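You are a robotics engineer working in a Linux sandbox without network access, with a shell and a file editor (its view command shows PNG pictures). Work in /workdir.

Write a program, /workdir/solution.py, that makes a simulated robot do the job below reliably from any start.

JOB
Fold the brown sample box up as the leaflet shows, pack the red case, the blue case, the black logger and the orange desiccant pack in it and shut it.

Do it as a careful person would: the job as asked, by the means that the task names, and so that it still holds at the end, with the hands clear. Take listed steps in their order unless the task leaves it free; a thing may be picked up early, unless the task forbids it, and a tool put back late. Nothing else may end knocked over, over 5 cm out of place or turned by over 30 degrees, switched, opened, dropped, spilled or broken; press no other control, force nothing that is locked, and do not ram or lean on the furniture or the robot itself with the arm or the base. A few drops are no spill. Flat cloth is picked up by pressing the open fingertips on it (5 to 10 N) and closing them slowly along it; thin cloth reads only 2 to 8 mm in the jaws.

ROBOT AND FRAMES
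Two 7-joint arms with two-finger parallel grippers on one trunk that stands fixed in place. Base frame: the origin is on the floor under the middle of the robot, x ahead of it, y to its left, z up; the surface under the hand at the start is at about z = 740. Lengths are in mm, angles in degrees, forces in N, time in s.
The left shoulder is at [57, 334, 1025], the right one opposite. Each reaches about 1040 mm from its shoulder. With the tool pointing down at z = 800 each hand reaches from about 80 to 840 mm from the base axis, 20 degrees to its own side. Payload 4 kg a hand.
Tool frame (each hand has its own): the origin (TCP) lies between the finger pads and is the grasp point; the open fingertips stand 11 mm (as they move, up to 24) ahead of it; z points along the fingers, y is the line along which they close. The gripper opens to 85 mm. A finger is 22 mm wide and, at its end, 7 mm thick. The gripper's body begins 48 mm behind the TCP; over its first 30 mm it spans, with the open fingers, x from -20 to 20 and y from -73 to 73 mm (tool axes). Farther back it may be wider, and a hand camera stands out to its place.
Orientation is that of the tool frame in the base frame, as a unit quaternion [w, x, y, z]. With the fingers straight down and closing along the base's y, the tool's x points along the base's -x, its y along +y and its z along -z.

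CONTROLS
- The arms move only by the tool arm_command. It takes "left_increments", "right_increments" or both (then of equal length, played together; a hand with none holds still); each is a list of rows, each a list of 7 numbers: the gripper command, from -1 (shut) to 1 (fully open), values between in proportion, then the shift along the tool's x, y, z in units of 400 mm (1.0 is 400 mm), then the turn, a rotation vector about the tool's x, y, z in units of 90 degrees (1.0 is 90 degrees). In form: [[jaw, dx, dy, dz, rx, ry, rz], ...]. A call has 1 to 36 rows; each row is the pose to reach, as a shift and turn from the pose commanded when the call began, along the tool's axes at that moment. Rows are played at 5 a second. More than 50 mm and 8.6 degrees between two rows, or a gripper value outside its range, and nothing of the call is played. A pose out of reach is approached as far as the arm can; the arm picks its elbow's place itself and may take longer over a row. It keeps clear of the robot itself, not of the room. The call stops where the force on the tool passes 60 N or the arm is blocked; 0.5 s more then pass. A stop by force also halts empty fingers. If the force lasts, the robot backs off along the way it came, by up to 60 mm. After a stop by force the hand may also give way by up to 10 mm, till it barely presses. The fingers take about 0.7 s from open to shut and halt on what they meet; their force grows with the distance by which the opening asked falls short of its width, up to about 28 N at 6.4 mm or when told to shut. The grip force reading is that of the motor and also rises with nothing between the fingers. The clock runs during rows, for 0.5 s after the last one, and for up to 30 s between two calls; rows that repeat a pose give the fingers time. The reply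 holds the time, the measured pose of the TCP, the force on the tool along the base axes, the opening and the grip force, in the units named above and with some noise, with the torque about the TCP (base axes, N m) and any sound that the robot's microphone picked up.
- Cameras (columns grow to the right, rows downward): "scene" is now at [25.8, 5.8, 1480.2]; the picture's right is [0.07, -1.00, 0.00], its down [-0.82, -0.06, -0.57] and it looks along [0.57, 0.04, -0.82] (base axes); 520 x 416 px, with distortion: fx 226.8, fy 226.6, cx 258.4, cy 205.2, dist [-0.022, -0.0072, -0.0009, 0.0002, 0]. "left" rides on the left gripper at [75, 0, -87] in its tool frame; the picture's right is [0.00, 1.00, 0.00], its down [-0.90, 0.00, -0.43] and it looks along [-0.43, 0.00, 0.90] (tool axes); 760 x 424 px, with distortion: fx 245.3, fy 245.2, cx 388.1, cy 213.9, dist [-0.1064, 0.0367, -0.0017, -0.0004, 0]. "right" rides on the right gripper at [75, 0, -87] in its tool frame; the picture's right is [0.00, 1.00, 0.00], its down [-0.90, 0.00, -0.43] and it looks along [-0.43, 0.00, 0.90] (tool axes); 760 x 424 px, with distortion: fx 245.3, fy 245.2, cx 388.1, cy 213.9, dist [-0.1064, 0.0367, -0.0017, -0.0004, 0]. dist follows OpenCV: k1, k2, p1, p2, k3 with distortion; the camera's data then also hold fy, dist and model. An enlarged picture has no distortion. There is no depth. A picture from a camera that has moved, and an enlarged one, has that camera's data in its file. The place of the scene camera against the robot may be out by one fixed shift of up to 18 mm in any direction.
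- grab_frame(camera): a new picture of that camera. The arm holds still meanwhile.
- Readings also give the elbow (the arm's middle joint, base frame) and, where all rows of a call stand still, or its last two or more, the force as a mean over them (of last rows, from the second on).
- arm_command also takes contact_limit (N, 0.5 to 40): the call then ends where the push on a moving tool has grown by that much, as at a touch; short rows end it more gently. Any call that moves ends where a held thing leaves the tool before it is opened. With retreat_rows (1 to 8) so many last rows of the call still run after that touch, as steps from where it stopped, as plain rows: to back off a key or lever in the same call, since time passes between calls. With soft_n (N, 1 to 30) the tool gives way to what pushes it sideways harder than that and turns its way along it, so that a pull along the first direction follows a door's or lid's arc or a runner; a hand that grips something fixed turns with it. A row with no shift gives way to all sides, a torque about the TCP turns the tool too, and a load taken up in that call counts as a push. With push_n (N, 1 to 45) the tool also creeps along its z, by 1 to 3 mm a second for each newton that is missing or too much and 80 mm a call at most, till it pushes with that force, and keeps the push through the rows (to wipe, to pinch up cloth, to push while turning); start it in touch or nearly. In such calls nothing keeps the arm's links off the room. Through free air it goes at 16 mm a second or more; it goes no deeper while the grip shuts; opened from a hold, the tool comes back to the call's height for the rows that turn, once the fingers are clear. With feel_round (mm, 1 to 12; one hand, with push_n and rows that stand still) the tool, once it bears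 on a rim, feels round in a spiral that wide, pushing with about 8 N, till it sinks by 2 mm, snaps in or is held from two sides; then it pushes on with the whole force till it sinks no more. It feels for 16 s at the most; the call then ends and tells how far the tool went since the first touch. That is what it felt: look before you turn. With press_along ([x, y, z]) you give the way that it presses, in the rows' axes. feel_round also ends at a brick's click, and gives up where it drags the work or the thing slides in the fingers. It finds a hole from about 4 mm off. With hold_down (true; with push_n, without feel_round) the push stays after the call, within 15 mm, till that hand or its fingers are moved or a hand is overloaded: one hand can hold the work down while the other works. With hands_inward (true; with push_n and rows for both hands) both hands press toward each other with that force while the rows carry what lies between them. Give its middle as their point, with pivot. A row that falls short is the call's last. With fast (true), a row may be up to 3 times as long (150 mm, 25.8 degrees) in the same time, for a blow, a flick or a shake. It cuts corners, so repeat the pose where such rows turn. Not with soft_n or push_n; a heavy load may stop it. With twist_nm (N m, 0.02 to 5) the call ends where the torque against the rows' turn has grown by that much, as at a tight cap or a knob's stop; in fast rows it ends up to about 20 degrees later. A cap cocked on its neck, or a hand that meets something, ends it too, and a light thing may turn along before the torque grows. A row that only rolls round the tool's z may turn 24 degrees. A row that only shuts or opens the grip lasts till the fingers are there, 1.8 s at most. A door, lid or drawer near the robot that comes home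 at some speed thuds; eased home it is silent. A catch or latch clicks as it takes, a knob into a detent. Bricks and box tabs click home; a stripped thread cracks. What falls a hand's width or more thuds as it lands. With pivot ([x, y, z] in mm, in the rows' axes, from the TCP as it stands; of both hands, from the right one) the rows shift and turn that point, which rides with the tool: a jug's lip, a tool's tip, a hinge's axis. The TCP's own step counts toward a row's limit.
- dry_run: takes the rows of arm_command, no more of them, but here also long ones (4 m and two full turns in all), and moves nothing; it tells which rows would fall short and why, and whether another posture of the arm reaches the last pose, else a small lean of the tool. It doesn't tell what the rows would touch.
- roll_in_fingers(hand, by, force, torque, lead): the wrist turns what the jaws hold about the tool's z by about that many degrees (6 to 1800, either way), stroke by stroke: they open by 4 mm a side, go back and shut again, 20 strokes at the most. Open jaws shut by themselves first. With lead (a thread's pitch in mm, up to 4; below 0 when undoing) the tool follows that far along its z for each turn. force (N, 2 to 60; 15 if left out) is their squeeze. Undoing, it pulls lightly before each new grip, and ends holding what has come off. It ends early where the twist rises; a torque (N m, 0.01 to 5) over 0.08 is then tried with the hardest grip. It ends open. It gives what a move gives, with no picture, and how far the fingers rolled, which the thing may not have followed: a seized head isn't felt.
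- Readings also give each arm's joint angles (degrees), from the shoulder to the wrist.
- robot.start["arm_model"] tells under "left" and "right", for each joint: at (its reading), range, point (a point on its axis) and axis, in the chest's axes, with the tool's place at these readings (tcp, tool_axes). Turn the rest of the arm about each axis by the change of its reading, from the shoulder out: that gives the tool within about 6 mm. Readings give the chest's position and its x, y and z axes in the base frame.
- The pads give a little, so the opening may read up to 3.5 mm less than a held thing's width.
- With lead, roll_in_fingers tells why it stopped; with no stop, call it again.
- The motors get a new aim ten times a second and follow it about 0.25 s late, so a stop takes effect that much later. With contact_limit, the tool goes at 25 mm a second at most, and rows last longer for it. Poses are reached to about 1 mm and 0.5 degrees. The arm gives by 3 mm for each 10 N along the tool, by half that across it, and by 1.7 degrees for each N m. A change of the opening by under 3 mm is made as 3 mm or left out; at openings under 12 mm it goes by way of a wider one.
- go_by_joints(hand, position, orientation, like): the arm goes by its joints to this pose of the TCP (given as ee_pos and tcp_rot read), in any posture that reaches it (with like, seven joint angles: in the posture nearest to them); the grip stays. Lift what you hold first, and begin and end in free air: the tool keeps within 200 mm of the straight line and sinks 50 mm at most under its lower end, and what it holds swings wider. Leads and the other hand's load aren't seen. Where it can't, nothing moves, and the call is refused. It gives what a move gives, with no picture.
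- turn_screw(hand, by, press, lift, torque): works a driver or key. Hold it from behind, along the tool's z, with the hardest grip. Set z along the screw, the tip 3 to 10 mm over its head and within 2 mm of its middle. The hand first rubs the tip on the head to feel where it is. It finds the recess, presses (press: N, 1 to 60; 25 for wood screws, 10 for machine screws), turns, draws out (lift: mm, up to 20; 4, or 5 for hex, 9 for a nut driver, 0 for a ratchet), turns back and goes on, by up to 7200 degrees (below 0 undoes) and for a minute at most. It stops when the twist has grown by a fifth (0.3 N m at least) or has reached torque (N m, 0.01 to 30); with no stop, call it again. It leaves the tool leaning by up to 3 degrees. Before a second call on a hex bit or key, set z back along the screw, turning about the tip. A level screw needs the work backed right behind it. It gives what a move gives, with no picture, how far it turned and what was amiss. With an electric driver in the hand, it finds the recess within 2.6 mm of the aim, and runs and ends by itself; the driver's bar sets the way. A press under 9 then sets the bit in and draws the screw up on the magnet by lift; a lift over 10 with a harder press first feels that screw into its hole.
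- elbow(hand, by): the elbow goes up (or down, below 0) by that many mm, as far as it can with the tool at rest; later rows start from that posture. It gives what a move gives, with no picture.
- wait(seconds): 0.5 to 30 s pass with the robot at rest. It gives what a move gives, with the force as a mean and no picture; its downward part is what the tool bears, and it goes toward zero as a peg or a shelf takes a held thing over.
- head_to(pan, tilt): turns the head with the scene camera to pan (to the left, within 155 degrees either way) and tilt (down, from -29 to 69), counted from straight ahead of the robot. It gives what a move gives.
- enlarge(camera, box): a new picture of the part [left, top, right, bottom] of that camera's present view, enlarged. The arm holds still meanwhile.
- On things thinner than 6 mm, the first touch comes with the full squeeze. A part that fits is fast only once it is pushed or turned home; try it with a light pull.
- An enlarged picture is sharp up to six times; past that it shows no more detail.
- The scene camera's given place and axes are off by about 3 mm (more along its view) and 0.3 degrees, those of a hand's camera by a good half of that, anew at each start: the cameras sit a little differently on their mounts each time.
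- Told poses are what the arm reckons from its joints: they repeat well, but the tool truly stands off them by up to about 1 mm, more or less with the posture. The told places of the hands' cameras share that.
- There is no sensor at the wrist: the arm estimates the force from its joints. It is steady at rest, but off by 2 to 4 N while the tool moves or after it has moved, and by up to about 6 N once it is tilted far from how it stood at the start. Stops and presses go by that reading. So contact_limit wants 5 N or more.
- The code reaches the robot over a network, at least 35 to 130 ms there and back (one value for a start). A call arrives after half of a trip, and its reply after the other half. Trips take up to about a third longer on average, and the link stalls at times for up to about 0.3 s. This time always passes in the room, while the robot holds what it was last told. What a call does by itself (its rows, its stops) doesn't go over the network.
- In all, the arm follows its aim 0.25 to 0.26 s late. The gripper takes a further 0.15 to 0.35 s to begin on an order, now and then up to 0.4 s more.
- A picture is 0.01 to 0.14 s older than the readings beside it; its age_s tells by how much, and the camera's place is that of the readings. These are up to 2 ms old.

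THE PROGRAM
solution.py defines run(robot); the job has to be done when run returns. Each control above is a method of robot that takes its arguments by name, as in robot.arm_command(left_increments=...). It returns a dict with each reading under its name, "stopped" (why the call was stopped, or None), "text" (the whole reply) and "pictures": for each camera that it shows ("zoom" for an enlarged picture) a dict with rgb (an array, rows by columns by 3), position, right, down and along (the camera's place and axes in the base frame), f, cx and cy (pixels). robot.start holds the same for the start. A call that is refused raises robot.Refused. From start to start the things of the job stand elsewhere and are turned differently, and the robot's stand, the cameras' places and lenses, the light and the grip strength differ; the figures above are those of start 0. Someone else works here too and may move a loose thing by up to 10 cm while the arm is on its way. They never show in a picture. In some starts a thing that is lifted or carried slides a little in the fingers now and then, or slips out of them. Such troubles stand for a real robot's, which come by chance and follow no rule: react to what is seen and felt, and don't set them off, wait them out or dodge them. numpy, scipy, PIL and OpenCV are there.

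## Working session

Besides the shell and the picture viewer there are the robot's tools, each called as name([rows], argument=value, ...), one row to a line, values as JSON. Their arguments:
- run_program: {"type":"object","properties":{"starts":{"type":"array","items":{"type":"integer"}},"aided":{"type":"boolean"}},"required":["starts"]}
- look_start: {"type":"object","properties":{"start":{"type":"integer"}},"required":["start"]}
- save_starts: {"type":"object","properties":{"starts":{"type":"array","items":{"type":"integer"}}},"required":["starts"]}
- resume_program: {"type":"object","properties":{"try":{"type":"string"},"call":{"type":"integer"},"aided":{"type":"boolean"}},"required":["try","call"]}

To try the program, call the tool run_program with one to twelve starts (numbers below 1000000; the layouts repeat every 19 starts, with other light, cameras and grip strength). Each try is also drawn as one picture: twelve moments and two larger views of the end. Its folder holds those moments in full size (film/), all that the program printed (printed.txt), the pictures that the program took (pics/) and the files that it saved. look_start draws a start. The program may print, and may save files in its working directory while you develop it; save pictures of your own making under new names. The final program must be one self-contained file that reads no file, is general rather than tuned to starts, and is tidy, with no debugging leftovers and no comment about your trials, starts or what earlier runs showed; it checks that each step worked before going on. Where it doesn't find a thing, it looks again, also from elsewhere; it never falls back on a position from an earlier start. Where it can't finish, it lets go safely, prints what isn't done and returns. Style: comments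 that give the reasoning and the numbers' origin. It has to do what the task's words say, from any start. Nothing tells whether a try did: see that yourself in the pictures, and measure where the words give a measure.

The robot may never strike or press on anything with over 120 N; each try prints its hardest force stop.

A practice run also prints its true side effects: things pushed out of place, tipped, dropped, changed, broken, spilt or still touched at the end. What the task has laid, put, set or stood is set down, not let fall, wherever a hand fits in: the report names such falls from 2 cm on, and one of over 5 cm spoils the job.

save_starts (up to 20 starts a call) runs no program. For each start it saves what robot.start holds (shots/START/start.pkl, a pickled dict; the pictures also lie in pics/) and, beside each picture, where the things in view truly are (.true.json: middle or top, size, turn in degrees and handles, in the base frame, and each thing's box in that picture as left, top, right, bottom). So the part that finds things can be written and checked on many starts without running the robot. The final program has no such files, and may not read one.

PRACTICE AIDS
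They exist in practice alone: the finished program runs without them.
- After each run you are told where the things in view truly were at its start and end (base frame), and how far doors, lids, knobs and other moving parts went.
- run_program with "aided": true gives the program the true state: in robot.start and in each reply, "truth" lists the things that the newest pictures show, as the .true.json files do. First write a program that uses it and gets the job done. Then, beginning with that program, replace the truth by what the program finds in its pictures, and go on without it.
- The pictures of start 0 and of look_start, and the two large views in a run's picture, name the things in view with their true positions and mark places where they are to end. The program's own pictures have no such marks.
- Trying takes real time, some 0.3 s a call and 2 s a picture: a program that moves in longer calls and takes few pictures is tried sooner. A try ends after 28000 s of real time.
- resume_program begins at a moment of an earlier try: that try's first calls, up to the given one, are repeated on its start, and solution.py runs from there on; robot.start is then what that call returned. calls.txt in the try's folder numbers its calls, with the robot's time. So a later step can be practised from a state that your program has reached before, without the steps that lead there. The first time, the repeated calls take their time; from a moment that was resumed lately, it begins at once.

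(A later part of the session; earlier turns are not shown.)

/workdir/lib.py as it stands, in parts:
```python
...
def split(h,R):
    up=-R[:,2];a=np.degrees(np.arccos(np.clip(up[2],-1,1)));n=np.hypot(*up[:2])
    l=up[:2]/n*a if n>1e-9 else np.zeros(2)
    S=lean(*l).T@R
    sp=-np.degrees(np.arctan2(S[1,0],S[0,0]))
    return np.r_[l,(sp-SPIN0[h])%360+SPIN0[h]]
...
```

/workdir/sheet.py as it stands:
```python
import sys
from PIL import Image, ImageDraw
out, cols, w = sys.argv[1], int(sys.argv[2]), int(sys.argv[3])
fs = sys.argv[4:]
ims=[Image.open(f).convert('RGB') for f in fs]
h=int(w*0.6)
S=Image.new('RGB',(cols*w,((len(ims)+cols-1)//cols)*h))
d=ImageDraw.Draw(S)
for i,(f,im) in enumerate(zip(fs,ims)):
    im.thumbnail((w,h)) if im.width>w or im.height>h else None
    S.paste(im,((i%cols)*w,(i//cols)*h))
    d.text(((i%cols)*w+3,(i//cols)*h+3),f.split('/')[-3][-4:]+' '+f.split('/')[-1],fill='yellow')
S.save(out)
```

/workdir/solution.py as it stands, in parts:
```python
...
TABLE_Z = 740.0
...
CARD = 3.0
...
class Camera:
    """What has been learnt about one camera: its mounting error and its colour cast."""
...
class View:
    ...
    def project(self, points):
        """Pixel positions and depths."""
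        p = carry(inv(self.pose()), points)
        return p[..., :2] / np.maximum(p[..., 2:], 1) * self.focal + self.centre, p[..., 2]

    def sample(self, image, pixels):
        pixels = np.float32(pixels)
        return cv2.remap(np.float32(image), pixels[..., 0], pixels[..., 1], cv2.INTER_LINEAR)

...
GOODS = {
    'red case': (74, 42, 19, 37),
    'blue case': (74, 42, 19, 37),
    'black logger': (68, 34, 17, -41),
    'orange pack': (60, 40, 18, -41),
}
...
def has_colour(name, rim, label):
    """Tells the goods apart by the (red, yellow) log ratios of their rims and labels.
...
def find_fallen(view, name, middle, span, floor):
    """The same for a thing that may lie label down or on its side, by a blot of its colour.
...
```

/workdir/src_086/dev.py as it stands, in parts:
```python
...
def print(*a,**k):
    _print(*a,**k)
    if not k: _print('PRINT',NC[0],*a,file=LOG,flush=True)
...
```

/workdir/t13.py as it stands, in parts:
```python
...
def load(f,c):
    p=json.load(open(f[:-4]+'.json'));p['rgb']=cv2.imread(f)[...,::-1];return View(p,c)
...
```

View /workdir/v/a.png

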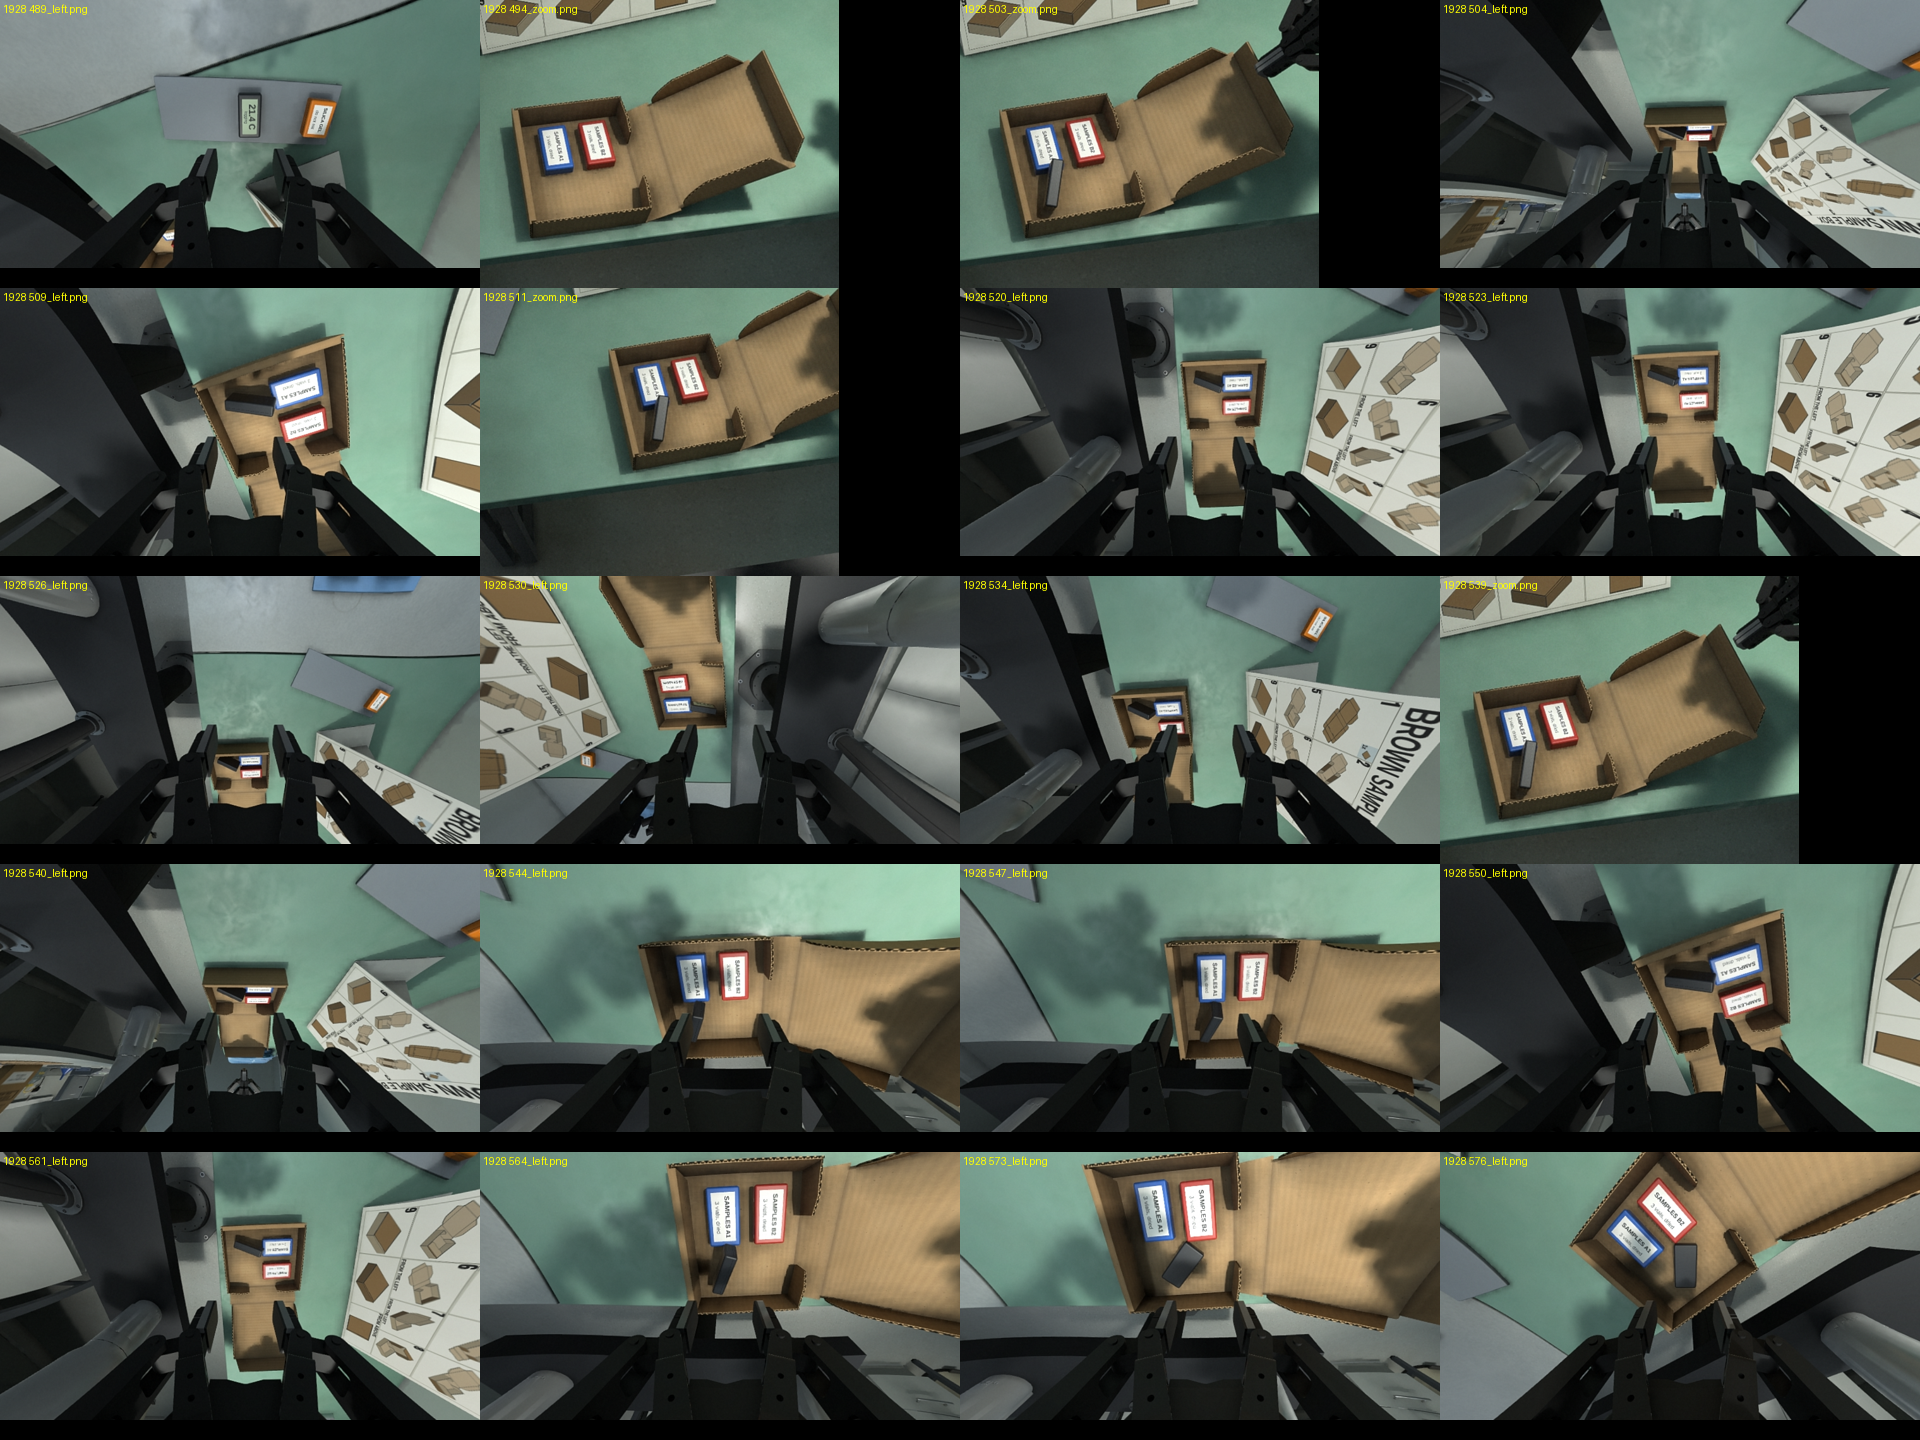

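```bash
cd /workdir; for d in runs/086_start19*; do echo $d $(ls $d/pics | grep png | tail -15 | tr '\n' ' '); done; python3 sheet.py v/a.png 3 640 $(for d in runs/086_start19*; do ls $d/pics/*_zoom.png | tail -4 | head -1; done)
```

```text
runs/086_start1916 581_left.png 584_left.png 587_left.png 590_left.png 592_zoom.png 593_left.png 603_zoom.png 604_left.png 605_right.png 608_zoom.png 609_left.png 610_right.png 625_zoom.png 626_left.png 627_right.png
runs/086_start1917 498_left.png 501_left.png 504_left.png 507_left.png 509_zoom.png 510_left.png 521_zoom.png 522_left.png 523_right.png 526_zoom.png 527_left.png 528_right.png 543_zoom.png 544_left.png 545_right.png
runs/086_start1918 512_left.png 515_left.png 518_left.png 521_left.png 523_zoom.png 524_left.png 535_zoom.png 536_left.png 537_right.png 540_zoom.png 541_left.png 542_right.png 558_zoom.png 559_left.png 560_right.png
runs/086_start1919 496_left.png 499_left.png 502_left.png 505_left.png 507_zoom.png 508_left.png 518_zoom.png 519_left.png 520_right.png 523_zoom.png 524_left.png 525_right.png 541_zoom.png 542_left.png 543_right.png
runs/086_start1920 532_left.png 535_left.png 538_left.png 542_left.png 546_zoom.png 547_left.png 556_zoom.png 557_left.png 558_right.png 561_zoom.png 562_left.png 563_right.png 578_zoom.png 579_left.png 580_right.png
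runs/086_start1921 532_left.png 535_left.png 538_left.png 541_left.png 543_zoom.png 544_left.png 555_zoom.png 556_left.png 557_right.png 560_zoom.png 561_left.png 562_right.png 577_zoom.png 578_left.png 579_right.png
runs/086_start1922 485_left.png 488_left.png 491_left.png 494_left.png 496_zoom.png 497_left.png 507_zoom.png 508_left.png 509_right.png 512_zoom.png 513_left.png 514_right.png 529_zoom.png 530_left.png 531_right.png
runs/086_start1923 513_left.png 516_left.png 519_left.png 522_left.png 524_zoom.png 525_left.png 536_zoom.png 537_left.png 538_right.png 541_zoom.png 542_left.png 543_right.png 559_zoom.png 560_left.png 561_right.png
runs/086_start1924 531_left.png 534_left.png 537_left.png 540_left.png 543_zoom.png 544_left.png 553_zoom.png 554_left.png 555_right.png 558_zoom.png 559_left.png 560_right.png 576_zoom.png 577_left.png 578_right.png
runs/086_start1925 521_left.png 524_left.png 527_left.png 530_left.png 534_zoom.png 535_left.png 545_zoom.png 546_left.png 547_right.png 550_zoom.png 551_left.png 552_right.png 567_zoom.png 568_left.png 569_right.png
runs/086_start1927 525_left.png 528_left.png 531_left.png 534_left.png 536_zoom.png 537_left.png 546_zoom.png 547_left.png 548_right.png 552_zoom.png 553_left.png 554_right.png 569_zoom.png 570_left.png 571_right.png
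runs/086_start1928 657_left.png 661_left.png 664_left.png 667_left.png 669_zoom.png 670_left.png 679_zoom.png 680_left.png 681_right.png 684_zoom.png 685_left.png 686_right.png 701_zoom.png 702_left.png 703_right.png
```

View /workdir/v/a.png

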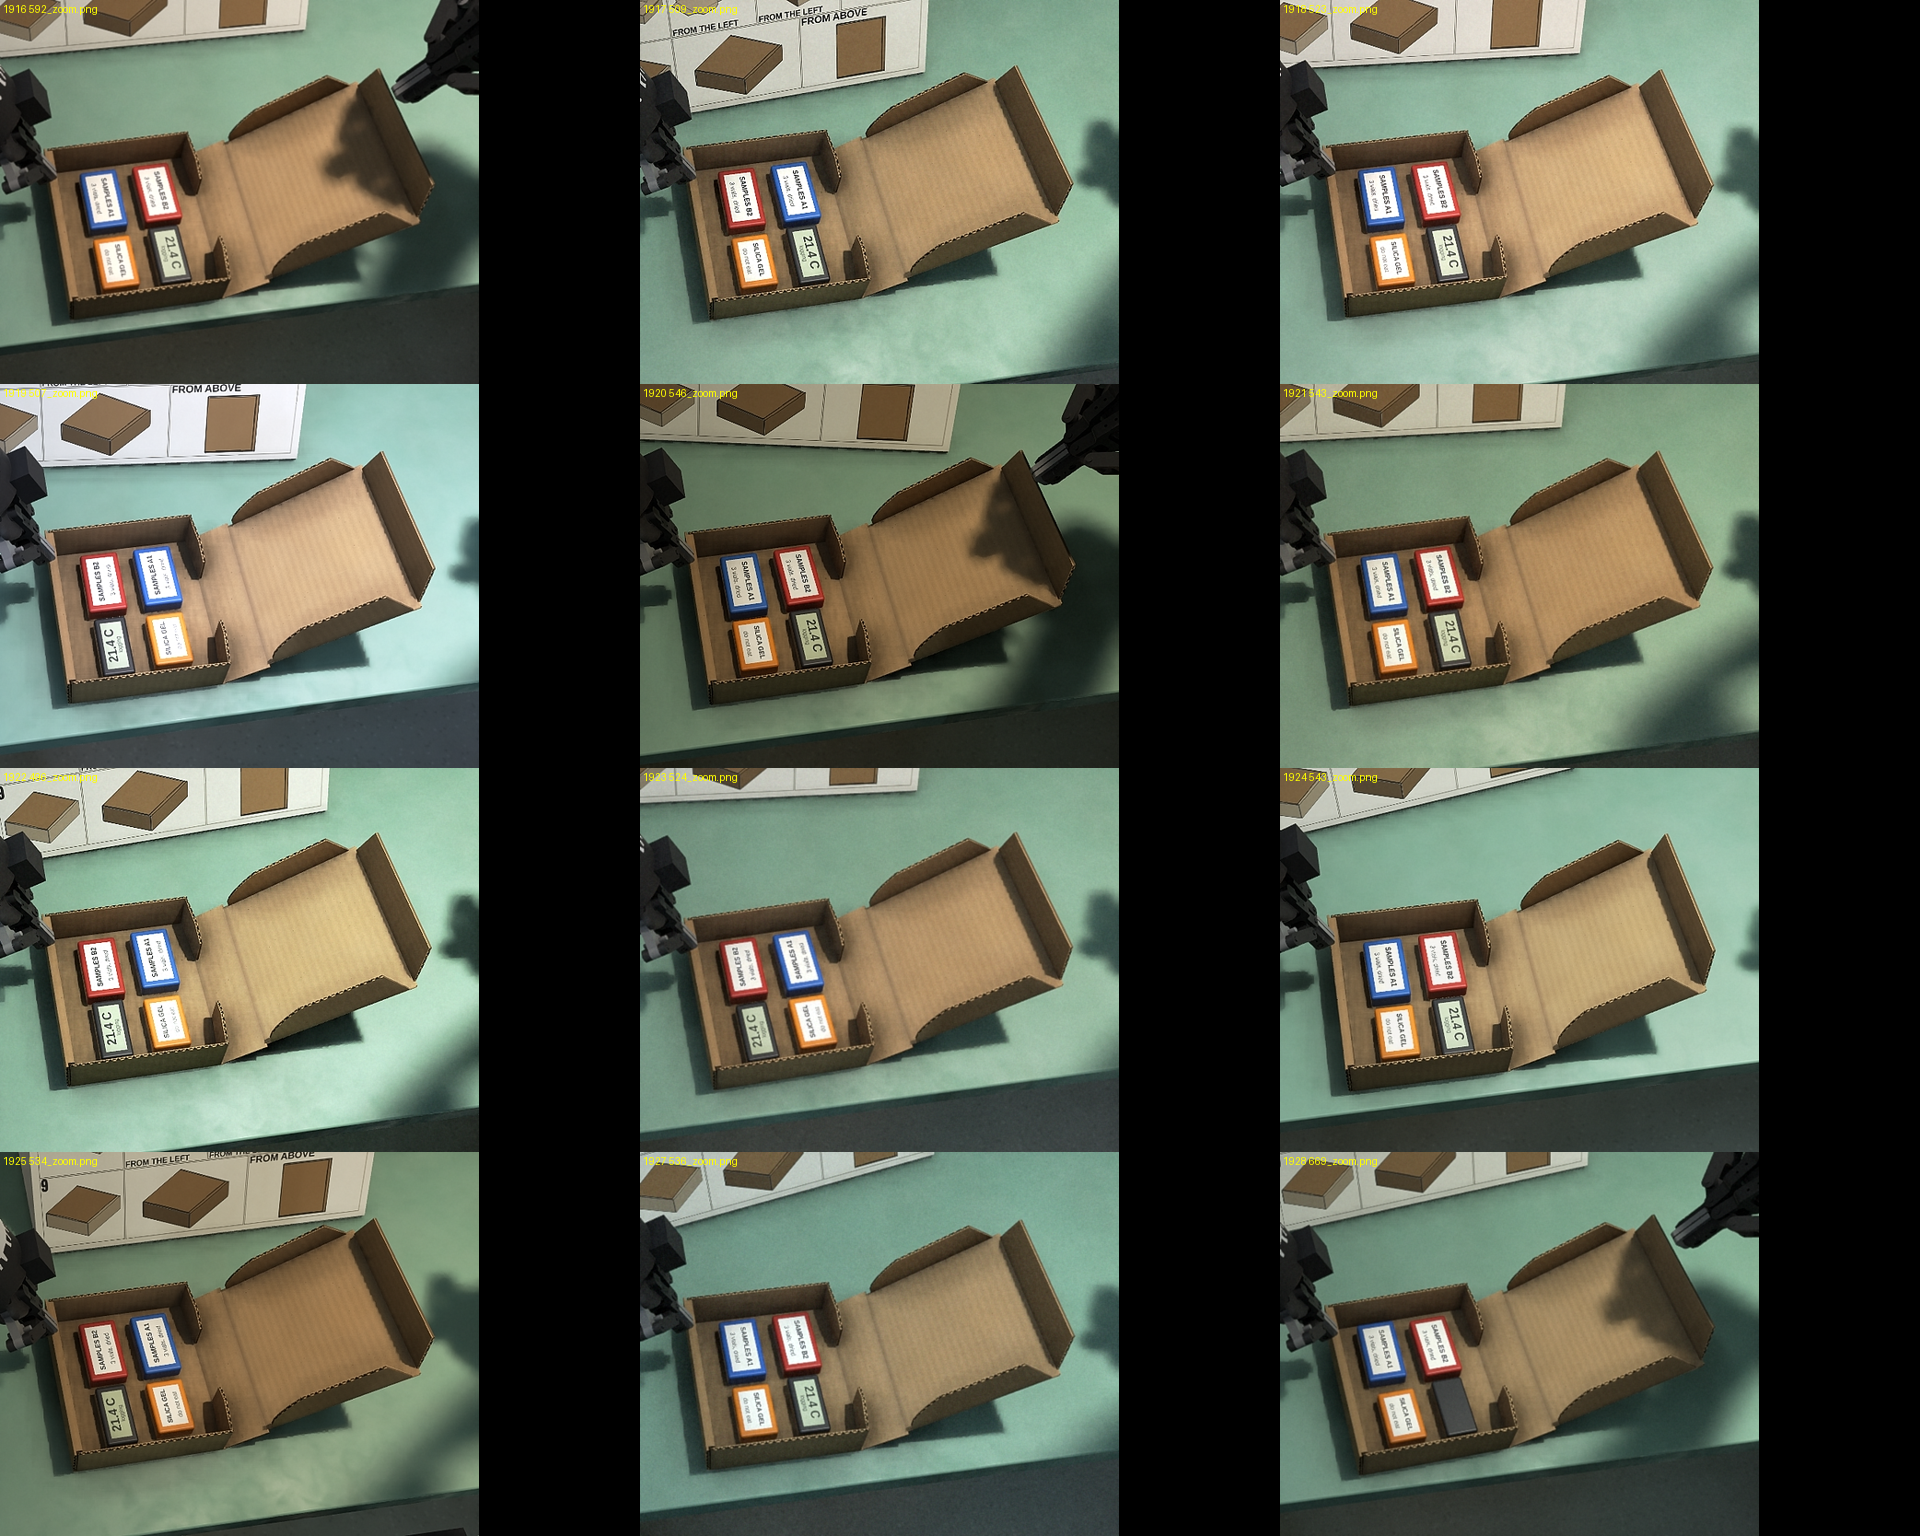

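```bash
cd /workdir; python3 sheet.py v/a.png 4 480 $(for d in runs/086_start19*; do ls $d/pics/*_zoom.png | tail -1; done); for s in 1916 1920; do cat runs/086_start$s/printed.txt; ls runs/086_start$s/pics | grep png | tail -62 | head -45 | tr '\n' ' '; echo; done
```

```text
packing the blue case: the fingers landed on something by the blue case
The box is folded, packed and shut.
378_right.png 392_zoom.png 393_left.png 394_right.png 401_zoom.png 402_left.png 403_right.png 417_zoom.png 418_left.png 419_right.png 425_zoom.png 426_left.png 427_right.png 436_zoom.png 437_left.png 438_right.png 445_zoom.png 446_left.png 447_right.png 457_zoom.png 458_left.png 459_right.png 462_zoom.png 464_zoom.png 466_zoom.png 468_zoom.png 471_left.png 478_zoom.png 489_left.png 492_left.png 501_zoom.png 502_left.png 503_right.png 507_left.png 510_left.png 516_zoom.png 527_left.png 530_left.png 535_zoom.png 547_left.png 549_zoom.png 552_left.png 555_left.png 561_zoom.png 573_left.png 
packing the blue case: the fingers landed on something by the blue case
The box is folded, packed and shut.
323_left.png 327_zoom.png 328_left.png 332_zoom.png 333_left.png 334_right.png 340_zoom.png 341_left.png 342_right.png 357_zoom.png 358_left.png 359_right.png 366_zoom.png 367_left.png 368_right.png 382_zoom.png 383_left.png 384_right.png 391_zoom.png 392_left.png 393_right.png 403_zoom.png 404_left.png 405_right.png 408_zoom.png 410_zoom.png 412_zoom.png 414_zoom.png 418_left.png 423_zoom.png 436_left.png 440_left.png 450_zoom.png 451_left.png 452_right.png 456_left.png 460_left.png 465_zoom.png 476_left.png 480_left.png 485_zoom.png 498_left.png 501_zoom.png 505_left.png 509_left.png 
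```

View /workdir/v/a.png

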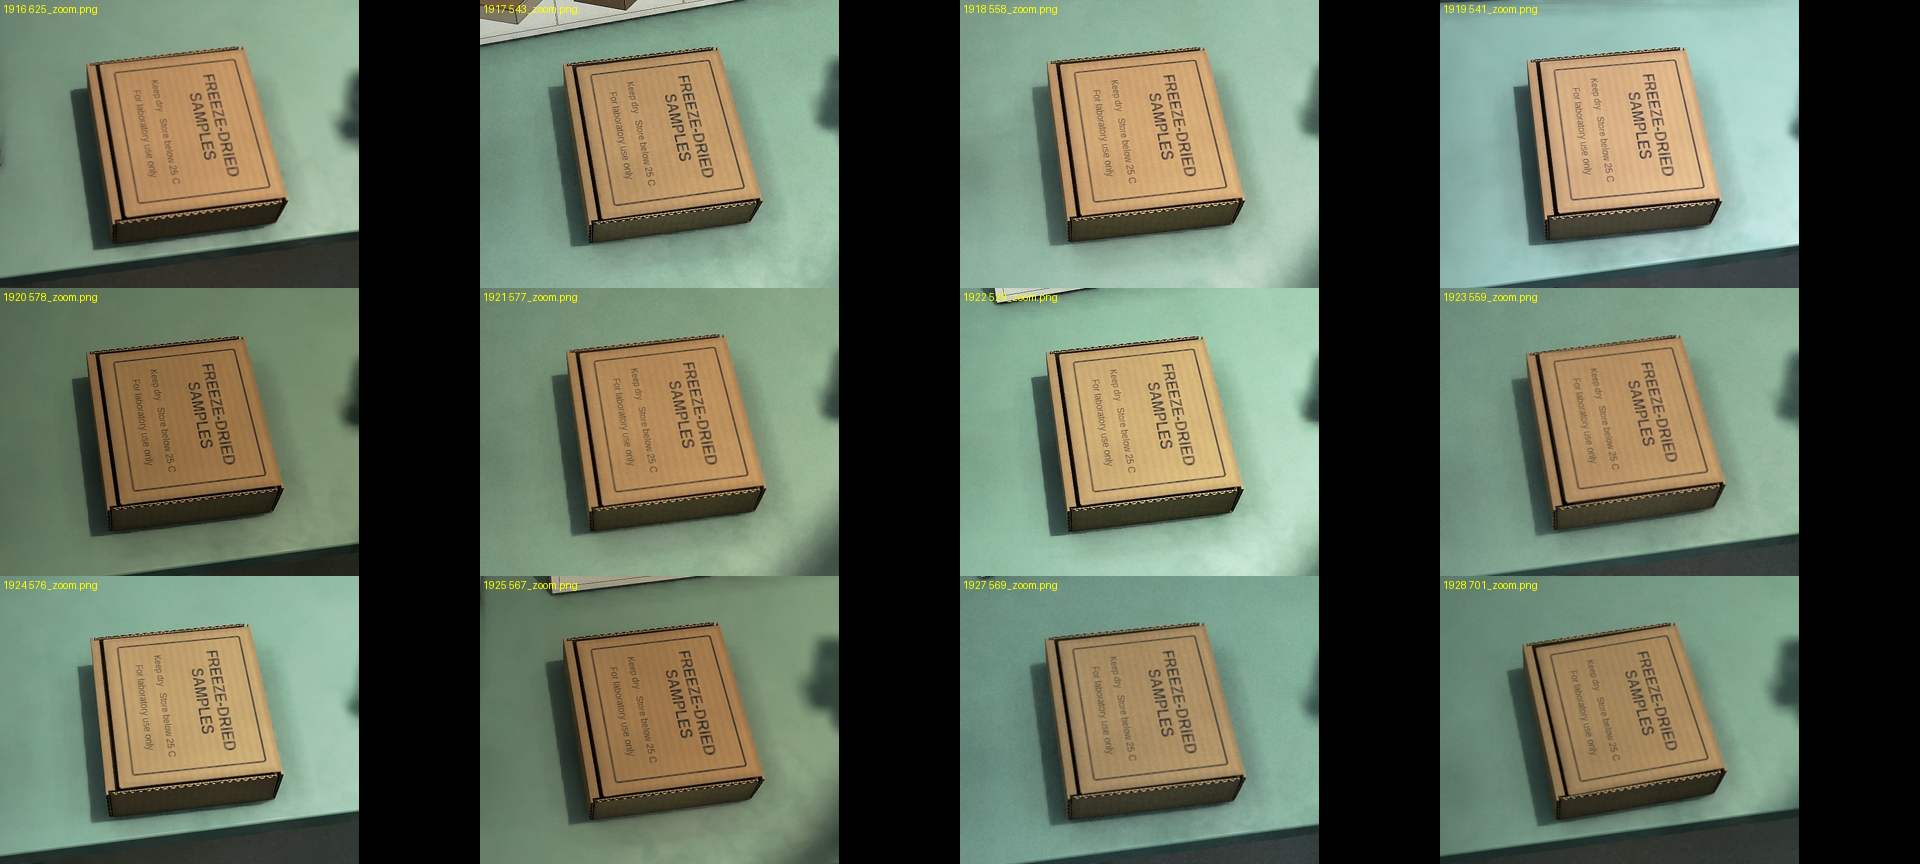

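```bash
cd /workdir; A=runs/086_start1916/pics; B=runs/086_start1920/pics; python3 sheet.py v/a.png 3 640 $A/492_left.png $A/507_left.png $A/510_left.png $B/440_left.png $B/456_left.png $B/460_left.png; grep -nE "start ?[0-9]{3,}|trial|TODO|debug|truth|open\(|imwrite|earlier run" solution.py | head; python3 -m pyflakes solution.py 2>&1 | head; python3 -c "import ast;ast.parse(open('solution.py').read());print('ok')"; cmp solution.py runs/086_start1916/solution.py && echo same-as-run
```

```text
python3.13: No module named pyflakes
ok
same-as-run
```

View /workdir/v/a.png

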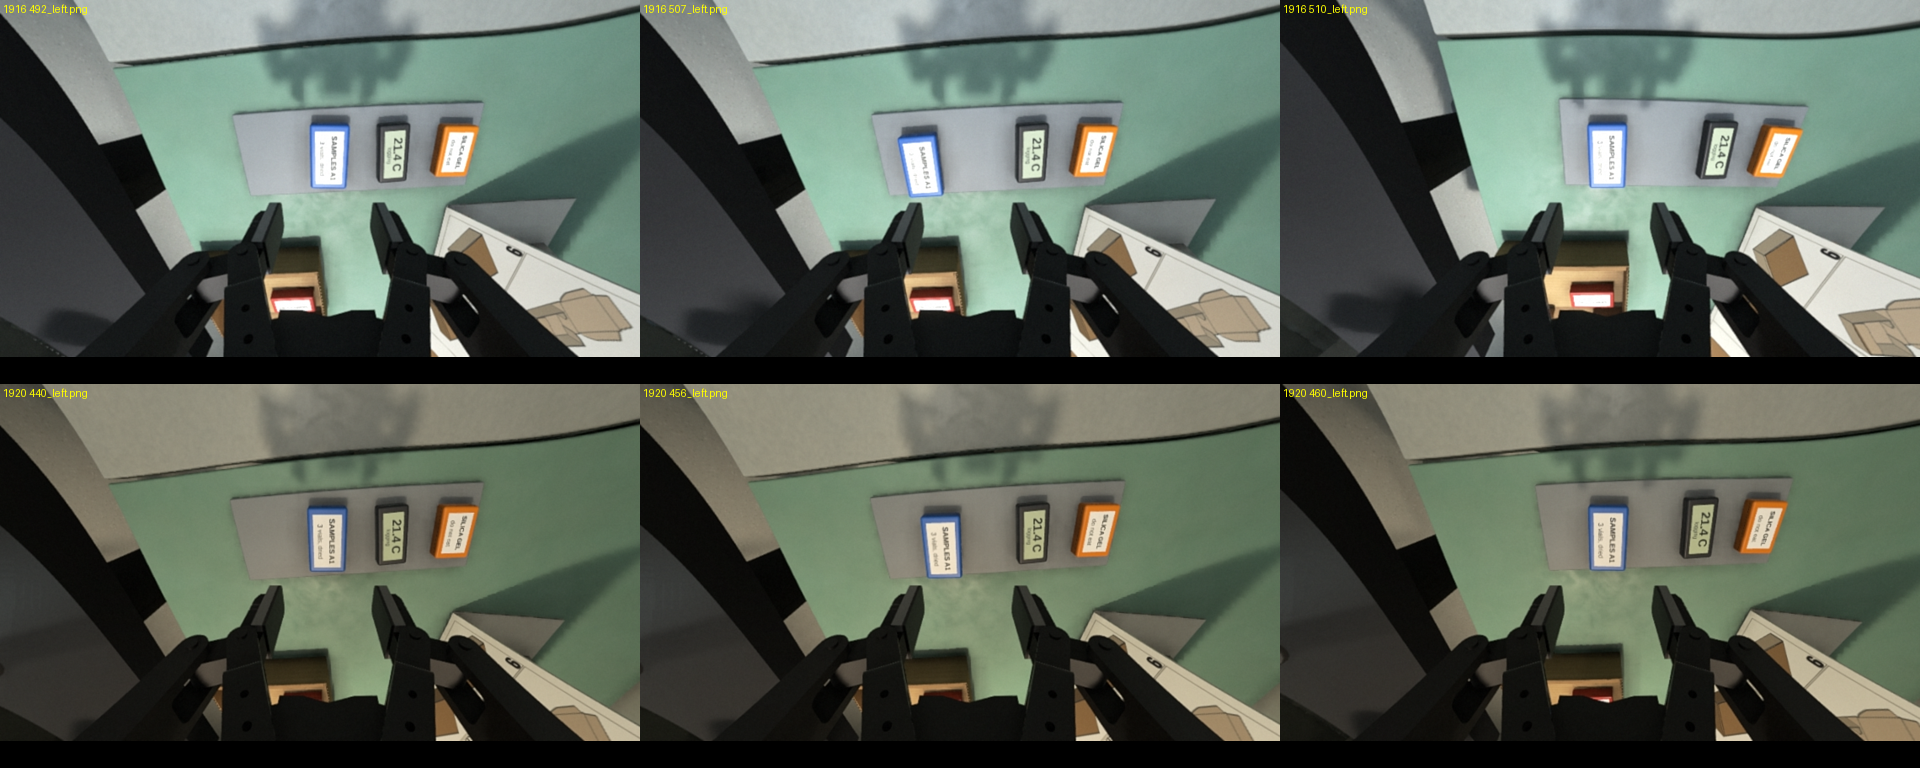

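```bash
cd /workdir; cat t13.py | head -40; sed -n 1,200p src/b_vision.py | grep -n "class Camera" ; sed -n '/class Camera/,/^def /p' src/b_vision.py src/a_geometry.py | head -90; sed -n '/def until/,/^    def /p' src/e_bench.py
```

```text
import glob,json,sys,numpy as np,cv2
exec(''.join(open(f).read() for f in sorted(glob.glob('src/[a-c]_*.py'))))
np.set_printoptions(precision=2,suppress=True,linewidth=200)
def load(f,c):
    p=json.load(open(f[:-4]+'.json'));p['rgb']=cv2.imread(f)[...,::-1];return View(p,c)
if __name__=='__main__':
    d='runs/079_start1905/pics/'
    cl=Camera(1,1);cs=Camera(1,1)
    L=sorted(glob.glob(d+'*_left.png'));S=sorted(glob.glob(d+'*_scene.png'))
    load(L[1],cl);load(S[1],cs);print(cl.green,cs.green)
    for n in('488_left','505_left','508_zoom','512_left','516_zoom','520_left','661_left'):
        v=load(d+n+'.png',cl if 'left' in n else cs);name='orange pack'
        mid=(425,-83) if n!='488_left' else (721,226)
        s,x,y,yaw=find_label(v,name,mid,130,2,range(0,180,10),743)
        print(n,np.array([s,x,y,yaw]),np.array(find_label(v,name,(x,y),5,.5,yaw+np.arange(-8,9),743)),find_thing(v,name,mid,130,743),find_fallen(v,name,mid,130,743))
        if n!='488_left':
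          for ins in(3,9):
            ring=outline_samples(rect(-30+ins,30-ins,-20+ins,20-ins),2)
            pts=carry(flat_frame(425,-83,2,761),ring[None,:,:3]*(1,1,0));px=v.project(pts)[0]
            print('   ',ins,np.median(v.sample(v.rgb,px)[0],0),*[np.percentile(v.sample(i,px),[20,50,80]) for i in(v.light,v.red,v.yellow)])
2:class Camera:
class Camera:
    """What has been learnt about one camera: its mounting error and its colour cast."""

    def __init__(self, shift_sd, turn_sd):
        self.values = dict.fromkeys(range(6), 0.0)     # shift and turn, in its own axes
        self.sd = [shift_sd] * 3 + [turn_sd] * 3
        self.green = None

    def fix(self):
        v = np.array(list(self.values.values()))
        return frame(v[:3], cv2.Rodrigues(np.radians(v[3:]))[0])


class View:
    """One picture, free of distortion, with its pixels sorted into card, table and the rest."""

    def __init__(self, picture, camera):
        self.camera = camera
        self.focal = np.array([picture['f'], picture.get('fy') or picture['f']], float)
        self.centre = np.array([picture['cx'], picture['cy']], float)
        self.told = frame(picture['position'],
                          np.transpose([picture['right'], picture['down'], picture['along']]))
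        rgb = np.asarray(picture['rgb'], np.float32)
        if picture.get('dist') is not None:
            k = np.eye(3)
            k[0, 0], k[1, 1], k[:2, 2] = *self.focal, self.centre
            rgb = cv2.undistort(rgb, k, np.array(picture['dist'], float))
        self.rgb = cv2.GaussianBlur(rgb, (0, 0), .7)
        self.shape = rgb.shape[:2]
        # Log ratios of the channels hardly change with shade; the offset calms dark pixels.
        r, g, b = np.moveaxis(np.log(self.rgb + 6), 2, 0)
        red, yellow = r - g, g - b
        if camera.green is None:
            table = (yellow - red > .18) & (red < -.06) & (g > 4)
            camera.green = np.median(red[table]), np.median(yellow[table])
        # Relative to the table, grey lies at (0.17, -0.10) and the card at (0.36, 0.18).
        self.red, self.yellow = red - camera.green[0], yellow - camera.green[1]
        self.warmth = self.red + self.yellow
        self.light = np.minimum(np.minimum(r, g), b)        # high only where a thing is pale
        usable = np.maximum(r, g) > 3.65         # darker than this are only the grippers
        if self.told[2, 3] < TABLE_Z + 600:
            # A hand camera's own fingers fill a wedge at the bottom and mirror what lies below.
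            y, x = ((np.indices(self.shape).T - self.centre[::-1]) / self.focal[::-1]).T
            usable &= (y < .05) | (np.abs(x) > .2 + 1.5 * y)
        self.card = usable & (self.warmth > .28) & (self.red > .19) & (self.red < .8) & (self.yellow < .7)
        self.table = usable & (self.yellow - self.red > -.12) & (self.red < .1) & (self.warmth < .2)
        self.score = self.card.astype(np.float32) - self.table

    def pose(self):
        return self.told @ self.camera.fix()

    def project(self, points):
        """Pixel positions and depths."""
        p = carry(inv(self.pose()), points)
        return p[..., :2] / np.maximum(p[..., 2:], 1) * self.focal + self.centre, p[..., 2]

    def sample(self, image, pixels):
        pixels = np.float32(pixels)
        return cv2.remap(np.float32(image), pixels[..., 0], pixels[..., 1], cv2.INTER_LINEAR)

    def paint(self, clouds):
        """The silhouette of some convex solids."""
        mask = np.zeros(self.shape, np.uint8)
        for cloud in clouds:
            pixels, depth = self.project(cloud)
            pixels = pixels[depth > 15]
            if len(pixels) > 2:
                cv2.fillConvexPoly(mask, cv2.convexHull(np.int32(np.round(pixels * 8))), 1, shift=3)
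        return mask


# The patch of table that is mapped from above: rows run along x, columns along y.
CELL = 4.0
GRID = np.stack(np.meshgrid(np.arange(120, 900, CELL), np.arange(-760, 440, CELL), [TABLE_Z + CARD],
                            indexing='ij'), -1)[:, :, 0]


def from_above(view, image):
```

```bash
cd /workdir; grep -n "def until" -A32 solution.py; grep -n "def recover" -A14 solution.py; cat > t14.py <<'E'
from t13 import *
d='runs/086_start1928/pics/'
cl=Camera(1,1)
L=sorted(glob.glob(d+'*_left.png'))
load(L[1],cl)
name='black logger';floor=TABLE_Z+CARD;middle=(385,-120);span=130
tiles=[]
for n in '509 520 523 544 547 550 561 564 573 576'.split():
    view=load(d+n+'_left.png',cl)
    length,width,height,_=GOODS[name]
    mask = has_colour(name, (view.red, view.yellow), (.16, 0))
    m0=mask.copy()
    mask &= view.rgb[..., 1] < .6 * np.median(view.rgb[view.table, 1])
    steps = np.arange(-span - 40., span + 41)
    plane = np.stack(np.meshgrid(middle[0] + steps, middle[1] + steps, [floor]), -1)[:, :, 0]
    pixels = {z: view.project(plane + (0, 0, z))[0] for z in (0, height, width)}
    print(n,find_fallen(view,name,middle,span,floor))
    for blot in cv2.findContours(np.uint8(mask), cv2.RETR_EXTERNAL, cv2.CHAIN_APPROX_SIMPLE)[0]:
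        if cv2.contourArea(blot) < 150: continue
        blot = cv2.fillConvexPoly(np.zeros(view.shape, np.uint8), cv2.convexHull(blot), 1)
        for across, up in ((width, height), (height, width)):
            foot = plane[view.sample(blot, pixels[0]) * view.sample(blot, pixels[up]) > .5]
            if len(foot)>100:
                (x, y), sides, angle = cv2.minAreaRect(np.float32(foot[:, :2]))
                miss=abs(max(sides) - length) + abs(min(sides) - across)
                if miss<50: print('    ',across,len(foot),np.array([x,y,*sides,angle,miss]))
    c=view.project(np.array([[*middle,floor]]))[0][0].astype(int)
    im=view.rgb.clip(0,255).astype(np.uint8)[...,::-1].copy()
    o=im.copy();o[mask]=(255,0,255)
    x0,y0=max(0,c[0]-80),max(0,c[1]-70)
    tiles.append(np.vstack([cv2.resize(i[y0:y0+140,x0:x0+160],(320,280)) for i in(im,o)]))
cv2.imwrite('v/a.png',np.vstack([np.hstack(tiles[:5]),np.hstack(tiles[5:])]))
E
python3 t14.py
```

```text
1088:    def until(self, what, done, action, tries=4, will_do=None, creases=()):
1089-        """Repeats an action until a measurement says that it has worked.
1090-
1091-        `will_do` is a milder test, for when the tries have run out; `creases` are those that a
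1092-        broken-off action may have left at any angle.
1093-        """
1094-        for _ in range(tries):
1095-            if done():
1096-                return
1097-            try:
1098-                action()
1099-            except Failed as trouble:
1100-                print(f'{what}: {trouble}')
1101-                self.recover(creases)
1102-        if not (done() or will_do and will_do()):
1103-            raise Failed(f'{what} did not work')
1104-
1105-    def bend(self, crease, angle, action, also=(), least=None, tries=4):
1106-        """Works at a crease until it is seen to rest beyond `angle`, or in the end beyond `least`."""
1107-        self.until(f'folding the {crease}', lambda: self.box[crease] > angle, action, tries,
1108-                   lambda: self.box[crease] > (least or angle), [crease, *also])
1109-
1110-    def recover(self, creases=()):
1111-        self.let_go()
1112-        if self.room is not None:       # the box has been found
1113-            self.park('right', height=230)
1114-            self.level_tray()
1115-            self.park('left', height=230)
1116-            self.look(**{name: self.box[name] for name in creases})
1117-            if self.work and self.box['back wall'] + self.box['flap'] < 15:     # it can still be slid
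1118-                self.slide(self.work)
1119-
1120-    def measure(self, name, expected):
1110:    def recover(self, creases=()):
1111-        self.let_go()
1112-        if self.room is not None:       # the box has been found
1113-            self.park('right', height=230)
1114-            self.level_tray()
1115-            self.park('left', height=230)
1116-            self.look(**{name: self.box[name] for name in creases})
1117-            if self.work and self.box['back wall'] + self.box['flap'] < 15:     # it can still be slid
1118-                self.slide(self.work)
1119-
1120-    def measure(self, name, expected):
1121-        self.look(**{name: expected})
1122-
1123-    def fold_side(self, end):
1124-        name, hand = f'{END[end]} side', 'left' if end < 0 else 'right'
509 None
520 None
     34 2088 [ 382.  -122.5   76.    41.     0.    15. ]
     17 1716 [ 381.  -120.5   37.    72.    90.    24. ]
523 None
     34 2190 [ 381.5 -122.    40.    79.    90.    17. ]
     17 1883 [ 383.  -120.5   37.    74.    90.    26. ]
544 Thing(x=372.0, y=-118.5, yaw=180.0, width=34, height=17)
     34 1670 [ 372.  -118.5   31.    76.    90.    11. ]
     17 1108 [ 379.5 -121.5   25.    61.    90.    15. ]
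547 Thing(x=369.99798583984375, y=-123.88600158691406, yaw=1.005086064338684, width=34, height=17)
     34 2004 [ 370.   -123.89   71.81   34.92    1.01    4.74]
     17 1426 [ 377.5 -123.    32.    57.    90.    26. ]
550 None
     34 2172 [ 379.93 -131.1    72.85   45.74    7.5    16.58]
     17 1562 [ 381.04 -126.89   66.9    37.68    7.5    21.78]
561 Thing(x=378.5, y=-123.0, yaw=180.0, width=34, height=17)
     34 1931 [ 378.5 -123.    40.    69.    90.     7. ]
     17 1591 [ 378. -121.   36.   66.   90.   21.]
564 Thing(x=375.9568786621094, y=-122.83732604980469, yaw=178.1523895263672, width=34, height=17)
     34 1879 [ 375.96 -122.84   33.21   72.58   88.15    5.37]
     17 1499 [ 380.48 -122.56   29.92   63.55   88.15   17.37]
573 Thing(x=380.7517395019531, y=-154.01451110839844, yaw=141.70983505249023, width=34, height=17)
     34 2037 [ 380.75 -154.01   33.54   63.58   51.71    4.88]
     17 1639 [ 384.79 -155.65   31.24   54.95   50.71   27.29]
576 Thing(x=380.6624755859375, y=-155.0205078125, yaw=141.8427734375, width=34, height=17)
     34 1990 [ 380.66 -155.02   32.8    63.07   51.84    6.13]
     17 1604 [ 383.82 -157.58   30.43   54.99   52.13   26.44]
```

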